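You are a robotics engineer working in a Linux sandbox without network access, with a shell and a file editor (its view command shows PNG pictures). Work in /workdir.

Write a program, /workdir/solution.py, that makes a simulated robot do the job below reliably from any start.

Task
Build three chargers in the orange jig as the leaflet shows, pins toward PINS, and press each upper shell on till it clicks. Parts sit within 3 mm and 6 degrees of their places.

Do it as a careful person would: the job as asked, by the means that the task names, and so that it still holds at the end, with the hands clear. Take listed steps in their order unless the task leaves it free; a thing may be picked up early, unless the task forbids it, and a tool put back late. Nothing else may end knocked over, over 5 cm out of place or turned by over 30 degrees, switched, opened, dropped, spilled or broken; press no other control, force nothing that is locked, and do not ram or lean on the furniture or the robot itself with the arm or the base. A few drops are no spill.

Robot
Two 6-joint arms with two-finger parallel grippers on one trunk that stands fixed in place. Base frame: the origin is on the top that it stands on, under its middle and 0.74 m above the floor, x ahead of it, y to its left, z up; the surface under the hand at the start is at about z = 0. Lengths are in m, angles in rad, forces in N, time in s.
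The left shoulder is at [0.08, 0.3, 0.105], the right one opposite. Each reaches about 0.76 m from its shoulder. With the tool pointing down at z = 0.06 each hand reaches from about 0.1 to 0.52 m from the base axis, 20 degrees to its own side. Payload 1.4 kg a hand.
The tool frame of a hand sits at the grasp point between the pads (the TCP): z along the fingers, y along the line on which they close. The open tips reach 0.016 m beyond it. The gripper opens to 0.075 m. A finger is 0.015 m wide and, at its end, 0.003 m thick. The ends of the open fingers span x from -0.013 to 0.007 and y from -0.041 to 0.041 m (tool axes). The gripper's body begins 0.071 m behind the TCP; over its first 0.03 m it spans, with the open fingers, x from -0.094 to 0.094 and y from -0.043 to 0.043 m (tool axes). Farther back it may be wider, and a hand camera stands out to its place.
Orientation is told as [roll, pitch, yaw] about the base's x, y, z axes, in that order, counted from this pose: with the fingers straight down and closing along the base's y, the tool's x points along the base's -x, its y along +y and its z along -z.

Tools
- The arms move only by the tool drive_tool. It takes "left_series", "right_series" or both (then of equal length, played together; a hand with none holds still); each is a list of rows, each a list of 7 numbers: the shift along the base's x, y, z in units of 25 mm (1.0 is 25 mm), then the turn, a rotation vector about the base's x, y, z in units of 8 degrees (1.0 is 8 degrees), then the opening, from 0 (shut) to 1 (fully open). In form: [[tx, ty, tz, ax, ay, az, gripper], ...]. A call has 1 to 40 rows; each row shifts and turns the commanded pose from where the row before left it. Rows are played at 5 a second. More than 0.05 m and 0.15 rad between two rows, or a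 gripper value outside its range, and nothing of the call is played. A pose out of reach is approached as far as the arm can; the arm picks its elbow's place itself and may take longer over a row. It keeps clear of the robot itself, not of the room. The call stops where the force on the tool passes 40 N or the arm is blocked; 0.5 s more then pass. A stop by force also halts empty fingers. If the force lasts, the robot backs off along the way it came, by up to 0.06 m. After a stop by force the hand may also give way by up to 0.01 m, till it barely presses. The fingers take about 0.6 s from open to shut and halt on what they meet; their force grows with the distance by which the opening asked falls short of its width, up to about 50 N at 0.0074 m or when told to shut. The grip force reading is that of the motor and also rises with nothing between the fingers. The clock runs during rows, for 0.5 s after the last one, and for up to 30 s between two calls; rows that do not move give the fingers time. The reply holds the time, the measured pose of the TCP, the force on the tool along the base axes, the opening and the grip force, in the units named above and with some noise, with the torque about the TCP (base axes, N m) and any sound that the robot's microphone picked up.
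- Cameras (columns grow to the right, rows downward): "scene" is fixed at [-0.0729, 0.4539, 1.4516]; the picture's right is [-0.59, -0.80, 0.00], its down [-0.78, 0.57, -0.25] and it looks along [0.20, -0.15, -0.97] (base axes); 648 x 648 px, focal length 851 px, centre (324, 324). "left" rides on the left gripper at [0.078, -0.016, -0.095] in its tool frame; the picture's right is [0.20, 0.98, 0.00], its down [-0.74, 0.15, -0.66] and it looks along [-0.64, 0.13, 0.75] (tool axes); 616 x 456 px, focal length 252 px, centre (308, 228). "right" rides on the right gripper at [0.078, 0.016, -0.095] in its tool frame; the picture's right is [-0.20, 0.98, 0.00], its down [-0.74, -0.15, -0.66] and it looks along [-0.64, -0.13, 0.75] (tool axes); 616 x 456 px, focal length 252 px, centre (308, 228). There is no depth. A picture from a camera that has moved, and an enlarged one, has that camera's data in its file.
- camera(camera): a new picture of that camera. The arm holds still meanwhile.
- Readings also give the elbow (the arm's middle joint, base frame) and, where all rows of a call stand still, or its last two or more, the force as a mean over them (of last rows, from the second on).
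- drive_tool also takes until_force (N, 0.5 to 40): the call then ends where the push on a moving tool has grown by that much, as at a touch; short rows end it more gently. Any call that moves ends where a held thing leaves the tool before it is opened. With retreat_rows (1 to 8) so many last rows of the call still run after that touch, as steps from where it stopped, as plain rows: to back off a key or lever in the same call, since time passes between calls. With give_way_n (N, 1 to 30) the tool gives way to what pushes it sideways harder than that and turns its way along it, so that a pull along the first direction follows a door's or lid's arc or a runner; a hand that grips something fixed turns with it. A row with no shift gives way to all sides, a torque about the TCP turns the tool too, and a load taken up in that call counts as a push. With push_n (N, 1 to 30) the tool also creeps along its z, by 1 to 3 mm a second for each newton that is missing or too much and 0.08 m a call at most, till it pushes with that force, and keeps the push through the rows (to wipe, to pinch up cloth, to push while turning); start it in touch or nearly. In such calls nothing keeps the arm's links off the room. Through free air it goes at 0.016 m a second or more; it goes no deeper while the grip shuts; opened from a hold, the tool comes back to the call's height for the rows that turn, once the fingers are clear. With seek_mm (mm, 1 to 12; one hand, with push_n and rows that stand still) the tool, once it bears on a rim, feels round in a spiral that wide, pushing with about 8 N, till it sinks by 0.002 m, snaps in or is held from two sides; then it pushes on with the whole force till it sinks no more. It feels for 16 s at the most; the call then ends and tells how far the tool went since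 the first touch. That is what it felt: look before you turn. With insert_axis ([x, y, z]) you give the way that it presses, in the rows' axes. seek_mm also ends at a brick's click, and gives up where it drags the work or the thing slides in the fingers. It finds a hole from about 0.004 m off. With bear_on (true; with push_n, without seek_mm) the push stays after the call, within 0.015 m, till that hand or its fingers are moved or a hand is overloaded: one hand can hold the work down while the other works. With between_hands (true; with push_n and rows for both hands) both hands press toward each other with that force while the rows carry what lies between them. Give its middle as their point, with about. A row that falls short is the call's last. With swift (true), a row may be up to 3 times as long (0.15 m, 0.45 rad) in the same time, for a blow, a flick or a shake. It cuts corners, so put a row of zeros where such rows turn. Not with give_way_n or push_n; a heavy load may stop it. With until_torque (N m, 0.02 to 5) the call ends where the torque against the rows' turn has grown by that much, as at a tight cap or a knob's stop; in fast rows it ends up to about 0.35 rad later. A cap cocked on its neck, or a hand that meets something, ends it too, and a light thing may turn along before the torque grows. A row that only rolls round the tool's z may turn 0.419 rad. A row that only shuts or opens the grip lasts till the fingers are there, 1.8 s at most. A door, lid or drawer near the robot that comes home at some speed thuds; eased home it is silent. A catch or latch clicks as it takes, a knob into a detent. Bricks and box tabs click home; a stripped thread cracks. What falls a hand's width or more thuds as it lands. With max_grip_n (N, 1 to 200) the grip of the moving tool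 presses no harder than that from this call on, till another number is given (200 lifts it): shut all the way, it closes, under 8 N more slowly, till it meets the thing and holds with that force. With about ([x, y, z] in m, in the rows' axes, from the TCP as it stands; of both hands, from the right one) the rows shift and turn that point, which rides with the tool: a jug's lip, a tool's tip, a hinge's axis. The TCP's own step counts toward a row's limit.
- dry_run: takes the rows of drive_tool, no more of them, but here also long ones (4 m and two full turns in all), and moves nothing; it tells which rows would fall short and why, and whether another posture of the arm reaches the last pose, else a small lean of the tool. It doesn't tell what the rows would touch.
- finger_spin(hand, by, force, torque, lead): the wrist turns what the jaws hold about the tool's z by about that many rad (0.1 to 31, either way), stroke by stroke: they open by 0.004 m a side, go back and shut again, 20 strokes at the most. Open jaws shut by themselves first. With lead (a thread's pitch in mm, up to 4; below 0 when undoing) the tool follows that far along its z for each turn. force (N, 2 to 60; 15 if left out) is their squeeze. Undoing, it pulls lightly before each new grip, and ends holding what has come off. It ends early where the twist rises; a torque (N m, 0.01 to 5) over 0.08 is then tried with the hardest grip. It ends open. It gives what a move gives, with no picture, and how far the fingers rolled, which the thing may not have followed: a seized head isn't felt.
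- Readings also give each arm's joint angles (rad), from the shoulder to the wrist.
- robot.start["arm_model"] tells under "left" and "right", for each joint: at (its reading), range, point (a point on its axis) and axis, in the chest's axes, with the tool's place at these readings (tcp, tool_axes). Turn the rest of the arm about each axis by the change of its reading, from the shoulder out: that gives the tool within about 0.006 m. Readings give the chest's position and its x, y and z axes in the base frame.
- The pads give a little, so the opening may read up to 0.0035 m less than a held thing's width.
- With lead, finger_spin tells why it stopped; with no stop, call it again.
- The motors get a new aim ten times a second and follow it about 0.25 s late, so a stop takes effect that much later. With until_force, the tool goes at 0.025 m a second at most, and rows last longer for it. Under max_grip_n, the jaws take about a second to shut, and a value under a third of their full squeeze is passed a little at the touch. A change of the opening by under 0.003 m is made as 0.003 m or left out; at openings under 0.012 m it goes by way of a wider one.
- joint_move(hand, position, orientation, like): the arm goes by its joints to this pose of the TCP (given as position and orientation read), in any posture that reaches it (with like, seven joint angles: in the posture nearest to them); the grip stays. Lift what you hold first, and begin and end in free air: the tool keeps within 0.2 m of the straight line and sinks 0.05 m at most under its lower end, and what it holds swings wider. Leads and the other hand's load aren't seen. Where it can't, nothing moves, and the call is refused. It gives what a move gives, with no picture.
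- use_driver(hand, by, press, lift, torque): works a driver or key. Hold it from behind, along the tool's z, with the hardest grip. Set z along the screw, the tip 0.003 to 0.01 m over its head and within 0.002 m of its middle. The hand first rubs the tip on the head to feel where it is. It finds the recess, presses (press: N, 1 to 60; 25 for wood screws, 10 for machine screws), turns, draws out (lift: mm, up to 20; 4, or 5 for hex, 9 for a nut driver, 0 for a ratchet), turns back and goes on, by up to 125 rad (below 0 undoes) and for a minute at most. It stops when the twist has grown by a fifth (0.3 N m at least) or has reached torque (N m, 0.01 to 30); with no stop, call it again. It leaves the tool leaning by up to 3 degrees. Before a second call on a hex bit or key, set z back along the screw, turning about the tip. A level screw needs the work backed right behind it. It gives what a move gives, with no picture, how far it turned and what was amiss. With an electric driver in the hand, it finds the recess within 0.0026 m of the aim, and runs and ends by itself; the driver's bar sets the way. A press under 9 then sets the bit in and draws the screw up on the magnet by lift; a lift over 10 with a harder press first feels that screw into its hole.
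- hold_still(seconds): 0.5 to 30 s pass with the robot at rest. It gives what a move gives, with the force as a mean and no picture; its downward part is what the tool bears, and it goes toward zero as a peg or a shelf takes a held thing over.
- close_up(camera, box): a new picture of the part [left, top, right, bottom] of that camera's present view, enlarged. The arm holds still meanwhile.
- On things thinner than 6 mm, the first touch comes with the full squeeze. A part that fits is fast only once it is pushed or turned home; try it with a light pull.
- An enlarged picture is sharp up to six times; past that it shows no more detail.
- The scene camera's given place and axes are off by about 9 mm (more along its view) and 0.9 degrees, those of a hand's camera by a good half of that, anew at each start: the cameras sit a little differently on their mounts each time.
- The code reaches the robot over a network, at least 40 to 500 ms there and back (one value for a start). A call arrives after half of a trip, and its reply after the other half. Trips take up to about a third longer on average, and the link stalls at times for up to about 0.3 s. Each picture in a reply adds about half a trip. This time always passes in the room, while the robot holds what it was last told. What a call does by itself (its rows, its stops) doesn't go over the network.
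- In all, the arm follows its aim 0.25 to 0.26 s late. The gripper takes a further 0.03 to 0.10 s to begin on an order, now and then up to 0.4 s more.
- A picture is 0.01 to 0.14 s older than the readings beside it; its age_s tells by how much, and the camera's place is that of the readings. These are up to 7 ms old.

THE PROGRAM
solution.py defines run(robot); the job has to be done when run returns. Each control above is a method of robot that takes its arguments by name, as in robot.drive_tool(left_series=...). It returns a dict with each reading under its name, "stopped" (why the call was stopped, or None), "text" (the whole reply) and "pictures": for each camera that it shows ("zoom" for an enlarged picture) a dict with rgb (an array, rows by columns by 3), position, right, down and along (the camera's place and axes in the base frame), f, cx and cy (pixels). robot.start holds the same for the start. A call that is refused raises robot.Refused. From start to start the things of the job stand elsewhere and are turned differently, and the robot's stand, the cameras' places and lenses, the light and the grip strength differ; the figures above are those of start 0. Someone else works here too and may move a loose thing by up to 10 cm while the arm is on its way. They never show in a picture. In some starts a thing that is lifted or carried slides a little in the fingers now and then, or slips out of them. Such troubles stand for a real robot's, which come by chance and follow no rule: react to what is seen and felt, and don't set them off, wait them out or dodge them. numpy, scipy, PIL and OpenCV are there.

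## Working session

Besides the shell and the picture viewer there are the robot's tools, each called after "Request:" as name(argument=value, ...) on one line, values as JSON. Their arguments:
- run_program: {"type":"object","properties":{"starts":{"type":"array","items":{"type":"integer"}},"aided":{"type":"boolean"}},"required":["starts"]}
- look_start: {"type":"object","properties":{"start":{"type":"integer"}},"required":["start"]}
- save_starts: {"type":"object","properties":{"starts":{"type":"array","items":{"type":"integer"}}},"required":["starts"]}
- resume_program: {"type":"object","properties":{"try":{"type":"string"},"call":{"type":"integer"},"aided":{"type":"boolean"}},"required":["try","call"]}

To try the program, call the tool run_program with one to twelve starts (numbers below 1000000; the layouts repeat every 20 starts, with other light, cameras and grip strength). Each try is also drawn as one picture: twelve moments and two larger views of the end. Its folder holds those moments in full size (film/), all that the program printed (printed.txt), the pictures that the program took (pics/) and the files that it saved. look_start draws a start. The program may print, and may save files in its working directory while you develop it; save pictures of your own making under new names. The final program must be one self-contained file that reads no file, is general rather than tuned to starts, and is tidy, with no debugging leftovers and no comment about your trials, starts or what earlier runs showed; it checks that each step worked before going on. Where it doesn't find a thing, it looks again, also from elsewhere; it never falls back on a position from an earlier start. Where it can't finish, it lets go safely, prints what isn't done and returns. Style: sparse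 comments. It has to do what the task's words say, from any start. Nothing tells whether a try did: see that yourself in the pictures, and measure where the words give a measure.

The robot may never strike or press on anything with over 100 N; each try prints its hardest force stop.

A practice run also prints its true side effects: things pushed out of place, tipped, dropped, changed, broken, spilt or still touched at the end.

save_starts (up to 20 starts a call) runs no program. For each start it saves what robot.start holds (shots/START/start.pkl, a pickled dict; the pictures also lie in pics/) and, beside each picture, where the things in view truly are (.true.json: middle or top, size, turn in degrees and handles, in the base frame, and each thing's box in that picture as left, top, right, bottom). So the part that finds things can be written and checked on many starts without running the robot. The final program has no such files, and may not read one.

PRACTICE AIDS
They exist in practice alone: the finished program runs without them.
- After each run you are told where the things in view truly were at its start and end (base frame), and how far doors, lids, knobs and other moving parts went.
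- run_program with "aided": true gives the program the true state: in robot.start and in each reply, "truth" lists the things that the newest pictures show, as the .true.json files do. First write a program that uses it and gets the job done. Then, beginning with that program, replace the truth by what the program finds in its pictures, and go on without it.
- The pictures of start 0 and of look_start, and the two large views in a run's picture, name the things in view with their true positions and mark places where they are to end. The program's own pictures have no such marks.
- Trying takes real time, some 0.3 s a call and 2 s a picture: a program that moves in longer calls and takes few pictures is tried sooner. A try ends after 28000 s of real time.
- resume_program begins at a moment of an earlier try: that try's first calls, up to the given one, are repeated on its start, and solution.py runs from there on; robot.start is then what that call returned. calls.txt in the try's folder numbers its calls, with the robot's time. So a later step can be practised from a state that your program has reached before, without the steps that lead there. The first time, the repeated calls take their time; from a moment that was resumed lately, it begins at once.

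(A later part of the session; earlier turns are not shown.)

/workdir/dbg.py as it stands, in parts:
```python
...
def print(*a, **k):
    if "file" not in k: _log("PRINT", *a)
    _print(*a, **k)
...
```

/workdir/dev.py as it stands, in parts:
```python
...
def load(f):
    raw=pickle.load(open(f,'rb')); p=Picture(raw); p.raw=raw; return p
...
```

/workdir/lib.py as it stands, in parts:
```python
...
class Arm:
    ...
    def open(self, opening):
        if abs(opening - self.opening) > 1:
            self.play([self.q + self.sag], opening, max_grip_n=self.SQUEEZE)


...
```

```bash
cd /workdir && for s in 24 3; do sed -n '/TOUR a/,$p' runs/025_start$s/log.txt | cut -c1-175 | grep -v "^left_\|^right_\|^chest\|^time"; done
```

```text
  23     54 TOUR a
  24     55    l move0 111111 at [291.   41.9  71.5] miss 1.0 -2.0 2.6 -6 -6 1 | dq [ 2. -1. -9.  2. -0.  3.] sag [ 0.  1. -1. -3. -0.  3.] F [2.9, -1.5, 0.2] w 0.0
  25     57    l move10 111111 at [332.6  98.6  92.9] miss -0.5 1.4 1.2 -3 -3 -6 | dq [-2. -8.  7. -2. -1. -8.] sag [-0. -2.  1. -4. -1.  0.] F [2.1, -1.9, 0.0] w 0.0
  26     59    l move20 111111 at [251.6 -20.   94.7] miss 0.4 -0.0 -0.6 -1 -5 2 | dq [ 1. -3.  6. -7.  4.  2.] sag [-0. -3.  4. -6.  0.  1.] F [-5.0, 6.2, -2.6] w 0.0
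  27     61    l move10 111111 at [293.2  41.7  71.2] miss -1.3 -1.8 2.8 -2 -1 -5 | dq [ 6. -2. -9.  8. -1.  1.] sag [ 2. -4.  1. -3.  0.  1.] F [2.3, -3.0, 1.0] w 0.0
  27     61 TOUR b
  28     62    l move0 111111 at [291.7  39.7  72.3] miss 0.3 0.3 1.7 -1 1 -3 | dq [-2. -1. -6.  6. -2. -4.] sag [ 1. -4. -2. -1. -0. -0.] F [1.9, -1.2, -0.7] w 0.0
  29     63    l move10 111111 at [331.4  99.7  91.8] miss 0.6 0.3 2.3 -4 -4 3 | dq [-2. -5. -3.  2. -1.  1.] sag [ 0. -6. -3. -0. -1.  0.] F [0.1, 0.4, -1.2] w 0.0
  30     66    l move20 111111 at [251.2 -19.   95.3] miss 0.8 -1.0 -1.4 6 5 3 | dq [ -0.  13. -13.   8.   0.   3.] sag [ 0. -1. -7.  3. -1.  1.] F [-2.5, 2.9, -3.2] w 0.0
  31     69    l move10 111111 at [294.2  41.2  75.2] miss -2.2 -1.3 -1.3 1 5 -5 | dq [ 6.  2.  2. -0. -2.  1.] sag [ 2. -0. -6.  2. -1.  1.] F [2.6, -3.5, 0.5] w 0.0
  32     72    l move13 111111 at [292.2  39.7  32.8] miss -0.2 0.4 1.1 1 1 1 | dq [-0. -2. -2.  5.  0.  1.] sag [ 2. -1. -7.  4. -1.  2.] F [-1.1, 0.8, 0.9] w 0.0
  32     72 PLAIN
  33     72 15 [292.22  38.51  28.47] [3.8, -2.6, 8.0] [-0.037, -0.066, -0.037]
  34     73 23 [292.11  38.42  28.02] [3.1, -2.0, 11.7] [-0.04, -0.068, -0.037]
  35     74 31 [291.78  38.62  27.59] [2.1, -0.2, 14.7] [-0.05, -0.073, -0.035]
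  36     75 39 [291.76  38.71  27.03] [3.5, 0.1, 20.2] [-0.056, -0.075, -0.035]
  37     76 47 [291.65  38.8   26.42] [2.1, 1.5, 22.7] [-0.058, -0.075, -0.035]
  38     77 55 [291.61  39.16  25.88] [2.1, 1.4, 26.4] [-0.066, -0.075, -0.033]
  39     78 63 [290.38  40.23  23.95] [1.3, 3.1, 29.5] [-0.068, -0.07, -0.035]
  40     79 71 [289.57  40.64  20.58] [1.3, 3.7, 32.2] [-0.063, -0.063, -0.035]
  41     80 TOUR c
  42     81    l move3 111111 at [292.2  40.6  77. ] miss -0.2 -0.7 -3.0 4 1 -3 | dq [ 3.  6.  3. -6.  2. -1.] sag [ 3.  1. -6.  2. -1.  2.] F [-0.7, 1.3, -1.9] w 0.0
  43     82    l move10 111111 at [332.3 100.4  93. ] miss -0.3 -0.4 1.1 -3 -2 -1 | dq [ 1. -4.  1. -1. -2. -1.] sag [ 3. -0. -6.  2. -1.  2.] F [0.4, -1.2, -2.4] w 0.0
  44     85    l move20 111111 at [250.9 -19.4  94.2] miss 1.1 -0.6 -0.2 3 -1 -0 | dq [-0.  7. -9.  4.  3. -1.] sag [ 3.  2. -9.  4. -0.  1.] F [-1.6, 3.1, -0.6] w 0.0
  45     87    l move10 111111 at [293.6  38.8  74.1] miss -1.6 1.2 -0.1 0 2 3 | dq [-0. -7. 10. -2. -1.  3.] sag [ 3. -0. -5.  3. -1.  2.] F [2.4, -3.1, 1.1] w 0.0
  46     88    l move13 111111 at [290.7  39.6  35.1] miss 1.4 0.4 -1.1 1 -3 1 | dq [-2.  2.  1. -5.  3. -1.] sag [ 3.  1. -5.  1.  0.  2.] F [-1.5, -0.2, 1.7] w 0.0
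  47     90 12 [290.53  38.88  27.99] [2.9, -2.1, 11.6] [-0.038, -0.057, -0.035]
  48     92 20 [289.98  39.03  26.81] [0.1, -0.5, 19.3] [-0.054, -0.056, -0.033]
  49     93 25 [289.47  38.93  25.88] [-0.5, 2.7, 25.5] [-0.059, -0.056, -0.033]
  50     95 30 [288.73  39.87  23.96] [-1.1, 3.8, 28.9] [-0.063, -0.049, -0.033]
  55     99 JM time_s: 130.5
  55     99 TOUR d
  56    100    l move1 111111 at [290.8  39.4  73.2] miss 1.3 0.6 0.8 -3 -1 4 | dq [-4. -1. -1. -0. -2. -0.] sag [ 1.  0. -6.  1. -0.  2.] F [1.6, -0.4, -1.9] w 0.0
  57    101    l move10 111111 at [332.3  99.8  94.8] miss -0.2 0.1 -0.8 2 -1 -3 | dq [ 1. -1.  4. -4.  2. -2.] sag [ 1. -0. -4.  0.  0.  1.] F [-0.5, -0.5, -1.5] w 0.0
  58    103    l move20 111111 at [252.4 -20.9  93.5] miss -0.4 0.9 0.5 1 1 -0 | dq [-0. -2.  2.  2.  0. -1.] sag [ 1. -1. -4.  1.  0.  1.] F [-2.1, 4.3, -1.6] w 0.0
  59    105    l move10 111111 at [291.7  38.7  74.8] miss 0.4 1.3 -0.8 -2 1 0 | dq [-4. -3.  7. -5. -2. -4.] sag [-0. -2. -1. -1. -0. -0.] F [2.7, -3.6, 0.6] w 0.0
  60    107    l move13 111111 at [290.6  40.6  32.3] miss 1.4 -0.6 1.6 3 -0 2 | dq [ -0.   5. -14.  11.   2.   1.] sag [-0. -0. -6.  3.  0.  0.] F [-1.1, -0.9, 1.6] w 0.0
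  61    108 12 [290.28  40.25  27.66] [0.3, -1.0, 11.9] [-0.042, -0.058, -0.039]
  62    110 20 [289.86  39.93  26.81] [1.8, 0.1, 19.8] [-0.051, -0.058, -0.038]
  63    111 25 [289.34  39.81  25.87] [-0.9, 2.5, 24.8] [-0.061, -0.057, -0.041]
  64    113 30 [288.3   40.85  23.71] [-0.6, 3.1, 30.0] [-0.063, -0.047, -0.04]
  65    113 JM time_s: 157.4
  65    113 TOUR d
  66    115    l move2 111111 at [291.7  39.9  74.7] miss 0.3 0.1 -0.7 0 -1 -5 | dq [-0.  1.  2. -3.  0. -5.] sag [-0.  0. -5.  2.  1. -1.] F [-0.1, 1.6, -2.4] w 0.0
  67    116    l move10 111111 at [332.7  99.1  95.6] miss -0.6 0.9 -1.6 -0 5 4 | dq [-3. -0.  7. -3. -3.  1.] sag [-1.  0. -3.  1. -0. -1.] F [0.3, -1.1, -0.9] w 0.0
  68    150    l move20 111111 at [252.  -21.2  93.7] miss 0.0 1.2 0.4 -1 -6 3 | dq [-0. -9. 11. -6.  5.  2.] sag [-1. -3.  1. -1.  1. -0.] F [-2.7, 3.5, -0.2] w 0.0
  69    154    l move10 111111 at [292.7  40.2  75.5] miss -0.7 -0.2 -1.6 3 4 -2 | dq [ 2.  4.  1. -0. -0. -1.] sag [-1. -2.  1. -1.  1. -0.] F [3.5, -3.7, -0.4] w 0.0
  70    156    l move13 111111 at [290.3  41.1  33.1] miss 1.7 -1.1 0.9 -1 -1 4 | dq [ -1.   5. -11.   5.   0.   3.] sag [-1.  0. -3.  0.  1.  1.] F [1.0, -0.7, 1.4] w 0.0
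  71    157 12 [290.29  40.28  27.85] [1.2, -1.1, 11.0] [-0.038, -0.061, -0.042]
  72    160 20 [290.14  40.43  26.71] [2.2, -0.2, 18.9] [-0.05, -0.059, -0.043]
  73    161 25 [289.92  40.3   26.08] [0.8, 2.7, 25.0] [-0.059, -0.058, -0.044]
  74    163 30 [288.89  41.36  24.16] [-0.5, 2.6, 28.6] [-0.061, -0.052, -0.044]
  75    163 JM time_s: 184.5
  75    163 TOUR d
  76    164    l move2 111111 at [290.7  40.2  73.1] miss 1.3 -0.2 1.0 1 -5 -5 | dq [ 0.  1. -6.  2.  4. -5.] sag [-1.  1. -5.  1.  2. -1.] F [0.7, -0.1, -1.2] w 0.0
  77    167    l move10 111111 at [330.7 100.5  93.6] miss 1.3 -0.5 0.5 -2 -2 -1 | dq [-1.  2. -5. -0. -1. -2.] sag [-2.  1. -7.  1.  2. -2.] F [0.8, -1.5, -2.3] w 0.0
  78    170    l move20 111111 at [251.2 -19.6  93.5] miss 0.8 -0.4 0.6 -2 -3 -0 | dq [-0.  0. -3. -1.  1. -1.] sag [-2.  1. -7.  1.  2. -2.] F [-2.9, 3.8, -1.0] w 0.0
  79    171    l move10 111111 at [295.6  40.7  75.2] miss -3.6 -0.8 -1.3 -1 6 2 | dq [ 6. -4. 12. -4. -4.  8.] sag [ 0. -0. -3. -0.  1.  1.] F [2.2, -2.4, -0.3] w 0.0
  80    177    l move31 111111 at [179.6 443.1 135.4] miss -1.3 -1.1 -0.6 -10 6 4 | dq [-4.  4.  0.  7. -2.  1.] sag [-1.  1. -3.  2.  0.  1.] F [1.3, 1.8, 1.5] w 0.0
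  23     56 TOUR a
  24     57    l move0 111111 at [287.7 247.9  74. ] miss 0.3 0.1 0.0 -2 -1 -3 | dq [-1. -0. -0. -1. -2. -4.] sag [ 3.  0. -1. -3.  1. -0.] F [-0.3, 0.6, -2.2] w 0.0
  25     58    l move10 111111 at [329.7 307.9  95.2] miss -1.7 0.1 -1.2 -4 2 8 | dq [-4. -4. 10. -4. -4.  5.] sag [ 1. -1.  2. -4. -1.  2.] F [-4.4, -1.0, -1.3] w 0.0
  26     60    l move22 111111 at [247.2 187.4  94. ] miss 0.8 0.6 -0.0 3 -2 -1 | dq [-1.  2. -2. -0.  3. -2.] sag [ 1. -1.  2. -4.  0.  1.] F [2.7, 0.1, 0.8] w 0.0
  27     63    l move11 111111 at [287.7 249.5  72.9] miss 0.3 -1.5 1.1 -2 -4 -1 | dq [ 4. -3. -2.  1. -1.  4.] sag [ 2. -2.  1. -4. -0.  2.] F [-2.7, -0.9, -0.9] w 0.0
  27     63 TOUR b
  28     63    l move0 111111 at [287.8 247.6  73.9] miss 0.2 0.4 0.1 0 -2 0 | dq [-1. -1.  1. -1.  0. -1.] sag [ 2. -2.  1. -4.  0.  2.] F [-0.7, 0.6, -1.7] w 0.0
  29     65    l move10 111111 at [328.1 308.2  93.7] miss -0.1 -0.2 0.3 -3 6 0 | dq [-1.  5. -6.  7. -3. -1.] sag [ 2. -1. -1. -2. -1.  2.] F [-4.2, -0.2, -1.0] w 0.0
  30     70    l move22 111111 at [246.7 187.4  94.2] miss 1.3 0.6 -0.2 3 -3 0 | dq [-2.  3. -2. -2.  4. -1.] sag [ 1.  0. -2. -2.  0.  1.] F [3.3, -0.5, 1.5] w 0.0
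  31     72    l move11 111111 at [287.8 247.9  73.7] miss 0.2 0.1 0.3 0 1 1 | dq [-1.  1. -3.  2. -0.  1.] sag [ 1.  1. -3. -2.  0.  1.] F [-2.9, -0.5, -0.7] w 0.0
  32     73    l move12 111111 at [286.8 247.7  34.4] miss 1.2 0.3 -0.4 2 2 -1 | dq [-1.  7. -6.  1.  2. -1.] sag [ 0.  3. -5. -1.  1.  1.] F [0.5, -0.4, 1.6] w 0.0
  32     73 PLAIN
  33     75 15 [288.04 247.64  28.39] [1.7, -1.0, 10.6] [0.009, -0.014, -0.016]
  34     75 23 [287.94 247.74  28.08] [2.9, -1.3, 15.8] [0.009, -0.016, -0.016]
  35     76 31 [287.54 247.44  27.78] [3.0, -0.4, 21.3] [0.007, -0.018, -0.016]
  36     77 39 [285.84 247.83  26.59] [1.6, -0.1, 27.1] [0.007, -0.014, -0.016]
  37     78 47 [284.96 248.02  23.81] [2.1, 0.2, 29.6] [0.007, -0.007, -0.016]
  38     79 55 [284.96 247.73  23.31] [0.7, 1.2, 37.0] [0.007, -0.007, -0.016]
  39     80 TOUR c
  40     82    l move4 111111 at [289.5 247.9  75.3] miss -1.5 0.1 -1.3 1 6 2 | dq [0. 1. 5. 0. 0. 3.] sag [ 1.  4. -3. -1.  1.  2.] F [2.9, -1.8, -0.2] w 0.0
  41     83    l move10 111111 at [327.9 306.8  92.1] miss 0.1 1.2 1.9 -5 -1 2 | dq [-6. -1. -6.  6. -5. -4.] sag [-2.  3. -5.  1. -1.  1.] F [-3.1, 0.2, -1.4] w 0.0
  42     85    l move22 111111 at [247.2 186.9  94. ] miss 0.8 1.1 -0.0 3 -4 -5 | dq [-2. -1.  0. -2.  4. -6.] sag [-2.  3. -5.  1.  1. -2.] F [2.9, -0.5, -0.4] w 0.0
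  43     88    l move11 111111 at [287.3 248.2  73.7] miss 0.7 -0.2 0.3 0 -3 -7 | dq [ 1. -0. -2. -1.  1. -5.] sag [-2.  3. -6.  0.  1. -3.] F [-2.4, -0.7, -0.7] w 0.0
  44     89    l move12 111111 at [287.4 248.1  33.3] miss 0.6 -0.1 0.7 0 -1 4 | dq [-0.  0. -3.  2.  0.  4.] sag [-2.  3. -7.  1.  1. -2.] F [-0.1, -1.0, 1.1] w 0.0
  45     91 12 [288.14 247.74  28.3 ] [3.0, -0.2, 12.3] [0.012, -0.009, -0.021]
  46     93 20 [288.03 247.65  27.79] [3.8, -0.4, 21.0] [0.012, -0.012, -0.023]
  47     94 25 [287.14 248.04  26.89] [2.9, -0.1, 24.4] [0.012, -0.012, -0.021]
  48     96 30 [285.95 248.33  25.4 ] [1.7, -1.1, 31.2] [0.012, -0.007, -0.021]
  53    100 JM time_s: 129.7
  53    100 TOUR d
  54    100    l move0 111111 at [288.5 248.7  73.8] miss -0.5 -0.7 0.2 0 0 -1 | dq [ 3. -1.  1.  1.  0.  2.] sag [-1.  2. -6.  1.  1. -1.] F [0.5, -0.5, -4.2] w 0.0
  55    102    l move10 111111 at [329.3 309.7  93.8] miss -1.3 -1.7 0.2 -2 2 -3 | dq [ 4. -3.  4.  1. -2.  2.] sag [ 1.  1. -5.  2.  0. -1.] F [-3.7, -1.6, -1.1] w 0.0
  56    104    l move22 111111 at [248.1 187.7  94.7] miss -0.1 0.3 -0.7 7 5 -1 | dq [ 2.  7. -3.  4.  4.  1.] sag [ 1.  4. -6.  3.  2. -0.] F [2.7, -0.6, 0.8] w 0.0
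  57    106    l move11 111111 at [286.  247.8  73.4] miss 2.0 0.2 0.6 -6 -8 -3 | dq [-4. -2. -2. -5. -4. -7.] sag [-0.  3. -7.  1.  0. -3.] F [-3.2, -0.1, -0.3] w 0.0
  58    108    l move12 111111 at [288.4 247.9  34. ] miss -0.4 0.1 0.0 -2 1 -1 | dq [-1. -1.  1.  0. -2. -2.] sag [-1.  3. -7.  1. -1. -3.] F [-0.8, -1.2, 1.2] w 0.0
  59    109 12 [288.94 247.74  28.4 ] [2.4, -1.2, 13.0] [0.012, -0.012, -0.015]
  60    111 20 [289.14 247.84  27.89] [3.6, -0.2, 20.4] [0.011, -0.016, -0.016]
  61    112 25 [288.34 247.74  27.19] [2.8, -0.3, 25.8] [0.007, -0.016, -0.018]
  62    114 30 [286.85 248.13  25.01] [2.0, 0.4, 31.0] [0.009, -0.007, -0.017]
  63    115 JM time_s: 157.4
  63    115 TOUR d
  64    116    l move1 111111 at [289.8 247.3  74.4] miss -1.8 0.7 -0.4 1 -1 2 | dq [-1. -7. 10. -3.  1.  1.] sag [-1.  0. -3.  0. -0. -3.] F [0.0, -0.3, -1.8] w 0.0
  65    117    l move10 111111 at [327.8 307.5  94.2] miss 0.2 0.5 -0.2 -2 5 4 | dq [-3.  5. -5.  4. -2.  1.] sag [-2.  2. -5.  2. -1. -2.] F [-3.1, 0.1, -1.9] w 0.0
  66    150    l move22 111111 at [249.5 187.5  95.6] miss -1.5 0.5 -1.6 7 1 -5 | dq [ 5. -1.  8. -3.  6.  0.] sag [-0.  2. -2.  1.  1. -2.] F [2.0, -0.7, 0.8] w 0.0
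  67    154    l move11 111111 at [287.5 248.4  72.8] miss 0.5 -0.4 1.2 -5 -5 -1 | dq [-1. -4. -1. -0. -4. -2.] sag [-1.  0. -3.  1. -0. -3.] F [-3.1, -0.5, -0.2] w 0.0
  68    156    l move12 111111 at [287.5 249.1  33.1] miss 0.5 -1.1 0.9 -2 -6 0 | dq [ 3. -5.  0. -2. -1.  3.] sag [ 0. -1. -3.  0. -1. -2.] F [-3.0, -1.6, 1.2] w 0.0
  69    158 12 [287.95 248.53  28.12] [2.6, -1.6, 13.4] [0.01, -0.004, -0.017]
  70    160 20 [288.05 248.43  27.71] [2.7, -0.5, 22.3] [0.009, -0.008, -0.017]
  71    162 25 [287.05 248.92  26.91] [2.5, -0.9, 25.1] [0.007, -0.006, -0.017]
  72    164 30 [285.66 249.02  25.32] [0.9, -0.1, 31.0] [0.007, -0.002, -0.017]
  73    164 JM time_s: 185.3
  73    164 TOUR d
  74    165    l move1 111111 at [288.4 247.7  74.5] miss -0.4 0.3 -0.5 2 0 -1 | dq [ 0. -1.  3. -2.  2. -0.] sag [ 0. -2. -2. -0.  0. -2.] F [0.6, 1.4, -2.6] w 0.0
  75    168    l move10 111111 at [327.8 307.6  94. ] miss 0.2 0.4 -0.0 -2 7 -1 | dq [-2.  7. -7.  7. -2. -3.] sag [-0.  1. -4.  2. -1. -3.] F [-2.9, -1.2, -1.0] w 0.0
  76    171    l move22 111111 at [246.5 188.4  94.4] miss 1.5 -0.4 -0.4 3 -6 -3 | dq [ 2.  3. -2. -5.  5. -0.] sag [ 0.  2. -5.  0.  1. -3.] F [0.9, -0.8, -1.0] w 0.0
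  77    174    l move11 111111 at [288.2 248.2  74. ] miss -0.2 -0.2 0.0 -4 1 -1 | dq [-2. -0.  0.  0. -4. -2.] sag [-0.  2. -5.  1. -0. -3.] F [-2.4, -0.7, 0.0] w 0.0
  78    177    l move13 111111 at [178.1 443.1 135.3] miss 0.2 -1.2 -0.3 -4 4 2 | dq [ 4.  2.  0.  3. -0.  6.] sag [ 1.  2. -5.  2. -0. -1.] F [1.3, -0.9, -2.0] w 0.0
```

```bash
cd /workdir && grep -l "stopped\|slipped\|left the\|leaves" runs/*/log.txt | head -30; grep -h "TEXT" runs/0*/log.txt | sed 's/^ *[0-9]* *[0-9]* *//' | sed 's/[0-9]\+\(\.[0-9]*\)\?/N/g' | sort | uniq -c | sort -rn | cut -c1-260 | head -20
```

```text
runs/013_start27/log.txt
runs/013_start46/log.txt
runs/014_start32/log.txt
runs/015_start29/log.txt
runs/019_start24/log.txt
runs/019_start34/log.txt
runs/022_start21/log.txt
runs/022_start25/log.txt
runs/022_start39/log.txt
runs/024_start25/log.txt
     74 TEXT ['heard: snap'] None
     57 TEXT ["right hand out of reach, approached as far as the arm can: row N (row N: the arm would meet the robot's body; short by N m and N rad)"] None
     23 TEXT ['right hand out of reach, approached as far as the arm can: row N (row N: joint N at its end (N is at the shoulder); short by N m and N rad)'] None
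      7 TEXT ["left hand out of reach, approached as far as the arm can: row N (row N: the arm would meet the robot's body; short by N m and N rad)"] None
      6 TEXT ['stopped in row N (left hand): the held thing left the tool; the commanded pose is now the measured one'] stopped in row N (left hand): the held thing left the tool; the commanded pose is now the measured one
      4 TEXT ['the right forearm leant on something, up to N N'] None
      1 TEXT ['stops so far: N, the hardest at N N'] None
      1 TEXT ['stops so far: N, the hardest at N N', 'stopped in row N (left hand): the force on the tool passed its limit at N N (the readings are from after the stop); the commanded pose is now the measured one'] stopped in row N (left hand): the force on th
      1 TEXT ['left hand out of reach, approached as far as the arm can: row N (row N: the arm would meet the other arm; short by N m and N rad)'] None
      1 TEXT ['left hand out of reach, approached as far as the arm can: row N (row N: joint N at its end (N is at the shoulder); short by N m and N rad)'] None
```

```bash
cd /workdir && for f in $(grep -l "stopped\|leant" runs/*/log.txt); do echo == $f; grep -B3 -A1 "stopped\|leant" $f | cut -c1-200 | head -14; done
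```

```text
== runs/013_start27/log.txt
  38     94     fit #38 lower shell 0.75/328 at [311.87  59.46  29.77] d 0.1 0.1 -0.3 5 -2 -3
  38     94   bay 1 lower shell off -0.1 -0.5 17.8 11 -11 1 grip 0.0 -0.1 -5.7 -12 43 -2
  39     95    l move0 010011 at [311.   59.1  51.4] miss 0.4 0.6 -0.4 1 -1 -4 | dq [-1.  0.  1. -1.  2. -5.] sag [-1.  2. -4.  1. -1. -1.] F [-1.6, 1.7, 0.1] w 45.1
  40     98   TEXT ['stopped in row 7 (left hand): the held thing left the tool; the commanded pose is now the measured one'] stopped in row 7 (left hand): the held thing left the tool; the commanded 
  40     98 PRINT the arm was stopped: stopped in row 7 (left hand): the held thing left the tool; the commanded pose is now the measured one; trying again
  42    101    l move12 111111 at [313.1  57.2 135.2] miss -0.0 1.0 -0.2 4 -1 2 | dq [-1. -1.  3.  0.  3.  1.] sag [-1.  2. -3.  1. -0. -1.] F [-2.9, 2.4, -0.5] w 0.0
  43    103 PRINT Not done: the arm was stopped: stopped in row 7 (left hand): the held thing left the tool; the commanded pose is now the measured one
== runs/013_start46/log.txt
 147    307     fit #147 board 0.40/167 at [300.25 247.41  21.87] d 0.8 -0.1 0.7 2 -38 2
 147    307     best #147 board 0.52/121 at [306.54 248.13  25.48] d 7.1 0.8 4.3 -5 -502 -14
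 147    307   bay 1 board off 6.5 4.1 11.5 7 -501 -27 grip -8.9 -2.0 4.6 -167 880 -48
 148    315   TEXT ['stops so far: 1, the hardest at 40 N', 'stopped in row 20 (left hand): the force on the tool passed its limit at 40 N (the readings are from after the stop); the commanded pose is
 148    315 PRINT the arm was stopped: stopped in row 20 (left hand): the force on the tool passed its limit at 40 N (the readings are from after the stop); the commanded pose is now the measured one;
 150    321   TEXT ['stops so far: 1, the hardest at 40 N'] None
 150    321    l move12 111111 at [316.3 245.5 123.4] miss -15.3 -1.6 11.3 -18 49 -8 | dq [  1. -14. -23.  83. -27.  -6.] sag [ -1.  20.   6. -58.  22.   0.] F [3.0, -1.2, 1.3] w 17.4
 151    322 PRINT Not done: the arm was stopped: stopped in row 20 (left hand): the force on the tool passed its limit at 40 N (the readings are from after the stop); the commanded pose is now the mea
== runs/014_start32/log.txt
  38    107    l open 0 -> 45.6 17.0
  39    109     fit #39 lower shell 0.84/324 at [261.25 260.36   3.37] d 0.2 0.0 -0.5 2 4 -1
  39    109 INSERT left 0
  40    115   TEXT ['stopped in row 20 (left hand): the held thing left the tool; the commanded pose is now the measured one'] stopped in row 20 (left hand): the held thing left the tool; the commande
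  40    115 PRINT the left arm was stopped (stopped in row 20 (left hand): the held thing left the tool; the commanded pose is now the measured one); trying again
  40    115 RECOVER lower shell[261.25 260.36   3.37] 
== runs/015_start29/log.txt
  38     98    l open 0 -> 45.6 17.0
  39     99     fit #39 lower shell 0.84/332 at [260.78 302.79   3.85] d 0.3 -0.0 -0.1 1 4 5
  39     99 INSERT left 1
  40    102   TEXT ['stopped in row 5 (left hand): the held thing left the tool; the commanded pose is now the measured one'] stopped in row 5 (left hand): the held thing left the tool; the commanded 
  40    102 PRINT the left arm was stopped (stopped in row 5 (left hand): the held thing left the tool; the commanded pose is now the measured one); trying again
  40    102 RECOVER lower shell[259.65 303.39  50.33] 
== runs/019_start24/log.txt
1073   2188 RECOVER upper shell[291.67 116.23  42.88] 
1073   2188 SET_DOWN left 
1074   2192   TEXT ["left hand out of reach, approached as far as the arm can: row 18 (row 18: the arm would meet the robot's body; short by 0.006 m and 0.0 rad)"] None
1074   2192 PRINT Not done: the left arm was stopped (out of reach)
1075   2202    l move36 111111 at [179.9 443.8 128.4] miss -1.7 -1.8 6.5 -9 -6 10 | dq [-10.  -5. -21.  30. -11.   1.] sag [-1. -4.  6. -6. -3. -2.] F [-0.7, -2.3, -2.1] w 45.8
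== runs/019_start32/log.txt
 741   1972 PRINT the heat shield won't go into its seat; trying again
 741   1972 RECOVER heat shield[ 300.33 -109.49   34.63] 
 741   1972 SET_DOWN right 
 742   1980   TEXT ['the right forearm leant on something, up to 8 N'] None
 742   1980    r move23 111111 at [ 393.9 -329.1   39.6] miss -1.2 -2.6 -2.5 0 6 1 | dq [-6.  3.  7. -5.  1. -8.] sag [ -0.  12.  12. -12.  12.   4.] F [-0.1, 1.0, 4.9] w 39.3
 743   1981     fit #743 heat shield 0.96/114 at [ 391.92 -328.6    20.54] d 0.4 0.2 0.8 -1 -37 12
 744   1985   TEXT ['the right forearm leant on something, up to 11 N'] None
 744   1985    r move9 111111 at [ 399.8 -332.1   21.7] miss -7.0 0.1 -2.8 2 23 2 | dq [-1. -3. 25.  0. -1. -3.] sag [ -0.  12.  12. -12.  12.   4.] F [-3.9, 0.4, 2.5] w 39.3
 744   1985 RELEASE right
 745   1986   TEXT ['the right forearm leant on something, up to 6 N'] None
 745   1986    r open 47 -> 47.3 0.1
--
1114   2838 PRINT the heat shield doesn't show in the fingers; trying again
1114   2838 RECOVER heat shield[ 311.61 -105.46   25.63] 
== runs/019_start34/log.txt
 437   1185 PRINT the board won't go into its seat; trying again
 437   1185 RECOVER board[291.66 145.15  33.53] 
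 437   1185 SET_DOWN left 
 438   1191   TEXT ['stopped in row 14 (left hand): the held thing left the tool; the commanded pose is now the measured one'] stopped in row 14 (left hand): the held thing left the tool; the commande
 438   1191 PRINT Not done: the left arm was stopped (stopped in row 14 (left hand): the held thing left the tool; the commanded pose is now the measured one)
 439   1195    l move20 111111 at [175.1 441.1 134.4] miss 3.4 0.9 0.5 -9 -22 -2 | dq [ -7.   4.  -7.  -5. -22.  -9.] sag [ -5.  12.   4. -12.   8.  -4.] F [2.0, 1.0, 1.3] w 0.0
== runs/022_start21/log.txt
  89    271    l open 0 -> 45.5 16.0
  90    272     fit #90 lower shell 0.87/327 at [268.37 476.53   4.11] d -0.1 -0.0 0.1 6 -0 5
  90    272 INSERT left 2
  91    274   TEXT ['stopped in row 7 (left hand): the held thing left the tool; the commanded pose is now the measured one'] stopped in row 7 (left hand): the held thing left the tool; the commanded 
  91    274 PRINT the left arm was stopped (stopped in row 7 (left hand): the held thing left the tool; the commanded pose is now the measured one); trying again
  91    274 RECOVER left
== runs/022_start25/log.txt
1213   2843 PICK right upper shell[ 219.9  -343.56    4.  ] 
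1214   2845    r open 62.1 -> 61.7 0.0
1215   2848   TEXT ["right hand out of reach, approached as far as the arm can: row 18 (row 18: the arm would meet the robot's body; short by 0.01 m and 0.0 rad)"] None
1215   2848 PRINT the right arm was stopped (out of reach); trying again
1215   2848 RECOVER right
--
1219   2854 PICK right upper shell[ 224.94 -346.44    4.  ] 
1220   2856    r open 62.1 -> 61.9 0.0
1221   2858   TEXT ["right hand out of reach, approached as far as the arm can: row 10 (row 10: the arm would meet the robot's body; short by 0.005 m and 0.017 rad)"] None
1221   2858 PRINT the right arm was stopped (out of reach); trying again
1221   2858 RECOVER right
--
1225   2866 PICK right upper shell[ 225.   -347.14    4.  ] 
1226   2867    r open 62.1 -> 61.9 0.0
== runs/022_start39/log.txt
 366    801    l move29 111111 at [142.9  38.7  50.7] miss 0.0 -1.7 -0.3 9 1 8 | dq [  2.  12. -13.   9.   2.  11.] sag [ 1. -6. -5.  6. -1.  3.] F [1.0, 1.1, 1.5] w 17.5
 367    802     fit #367 board 0.93/177 at [149.82  41.73  24.01] d -0.0 0.0 0.0 1 1 1
 368    806   TEXT ["left hand out of reach, approached as far as the arm can: row 12 (row 12: the arm would meet the robot's body; short by 0.004 m and 0.017 rad)"] None
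 368    806 PRINT the left arm was stopped (out of reach); trying again
 368    806 RECOVER left
--
 383    849    l move29 111111 at [143.8  38.4  50.3] miss -0.9 -1.4 0.2 -6 -5 0 | dq [ 5. -3.  2. -6.  3.  6.] sag [ -2.  -5. -12.  10.  -6.  -3.] F [-1.0, 3.3, 0.1] w 17.5
 384    850     fit #384 board 0.93/178 at [150.39  41.94  23.62] d 0.0 0.0 -0.1 2 -0 1
 385    853   TEXT ["left hand out of reach, approached as far as the arm can: row 12 (row 12: the arm would meet the robot's body; short by 0.005 m and 0.017 rad)"] None
 385    853 PRINT the left arm was stopped (out of reach); trying again
 385    853 RECOVER left
--
 399    899    l move28 111111 at [141.6  37.5  51.7] miss 1.4 -0.6 0.8 -4 -7 2 | dq [-1. -3. -1. -2.  5.  1.] sag [ -3.   1. -17.  13.  -2.  -4.] F [0.0, -0.5, 1.1] w 17.5
 400    901     fit #400 board 0.93/179 at [147.71  40.85  23.1 ] d 0.0 0.0 -0.0 1 0 1
== runs/024_start25/log.txt
 365    881    l open 0 -> 17.2 28.9
 366    882     fit #366 port block 0.87/58 at [461.74 212.21   3.61] d -0.0 -0.3 0.0 16 11 -5
 366    882 INSERT left 1
 367    891   TEXT ['stopped in row 29 (left hand): the held thing left the tool; the commanded pose is now the measured one'] stopped in row 29 (left hand): the held thing left the tool; the commande
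 367    891 PRINT the left arm stopped in row 29 (left hand): the held thing left the tool; the commanded pose is now the measured one; trying again
 367    891 RECOVER left
```

```bash
cd /workdir && python - <<'EOF'
import pickle, numpy as np
rec = pickle.load(open("runs/019_start32/rec.pkl","rb"))
for i in (740,741,742,744,745,746,747):
    n,kw,r = rec["calls"][i-1]
    if "right_position" in r: print(i, r["time_s"], r["right_position"], r["right_orientation"], r["right_elbow"], r["right_joint angles"], "L", r["left_position"], r["left_elbow"], [l for l in r["text"].split("\n") if "leant" in l])
EOF
grep -n "leant" runs/019_start32/log.txt; ls runs/019_start32/film
```

```text
741 1261.1 [0.289, -0.0927, 0.0505] [-0.005, 0.239, 0.056] [0.182, -0.2171, 0.3357] [0.6, 0.504, 0.0, 1.555, 1.29, 1.452, 0.531] L [0.155, 0.4292, 0.1342] [0.0381, 0.27, 0.363] []
742 1266.9 [0.3905, -0.3152, 0.0371] [-0.028, 0.211, 0.061] [0.237, -0.302, 0.3171] [-0.014, 0.637, 0.0, 1.391, 1.321, 1.614, -0.073] L [0.155, 0.4292, 0.1342] [0.0381, 0.27, 0.363] ['the right forearm leant on something, up to 8 N']
744 1270.2 [0.3962, -0.3187, 0.0198] [-0.028, 0.231, 0.045] [0.25, -0.305, 0.307] [-0.026, 0.698, 0.0, 1.367, 1.306, 1.614, -0.07] L [0.155, 0.4292, 0.1342] [0.0381, 0.27, 0.363] ['the right forearm leant on something, up to 11 N']
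745 1271.6 [0.3961, -0.3191, 0.0205] [-0.037, 0.232, 0.045] [0.2491, -0.3039, 0.307] [-0.023, 0.696, 0.0, 1.367, 1.307, 1.623, -0.066] L [0.155, 0.4292, 0.1342] [0.0381, 0.27, 0.363] ['the right forearm leant on something, up to 6 N']
746 1274.0 [0.3981, -0.3193, 0.0466] [-0.061, 0.23, 0.052] [0.2461, -0.3019, 0.3111] [-0.012, 0.679, 0.0, 1.293, 1.396, 1.646, -0.065] L [0.155, 0.4292, 0.1342] [0.0381, 0.27, 0.363] []
747 1278.6 [0.2441, -0.1298, 0.1333] [-0.019, -0.057, 0.726] [0.0809, -0.2799, 0.369] [0.756, 0.035, 0.0, 1.751, 1.3, 1.592, 0.03] L [0.155, 0.4292, 0.1342] [0.0381, 0.27, 0.363] []
1492: 742   1980   TEXT ['the right forearm leant on something, up to 8 N'] None
1495: 744   1985   TEXT ['the right forearm leant on something, up to 11 N'] None
1498: 745   1986   TEXT ['the right forearm leant on something, up to 6 N'] None
2145:1115   2853   TEXT ['the right forearm leant on something, up to 17 N'] None
00_0s.png
01_43s.png
02_100s.png
03_212s.png
04_344s.png
05_530s.png
06_771s.png
07_951s.png
08_1172s.png
09_1520s.png
10_1869s.png
11_2260s.png
```

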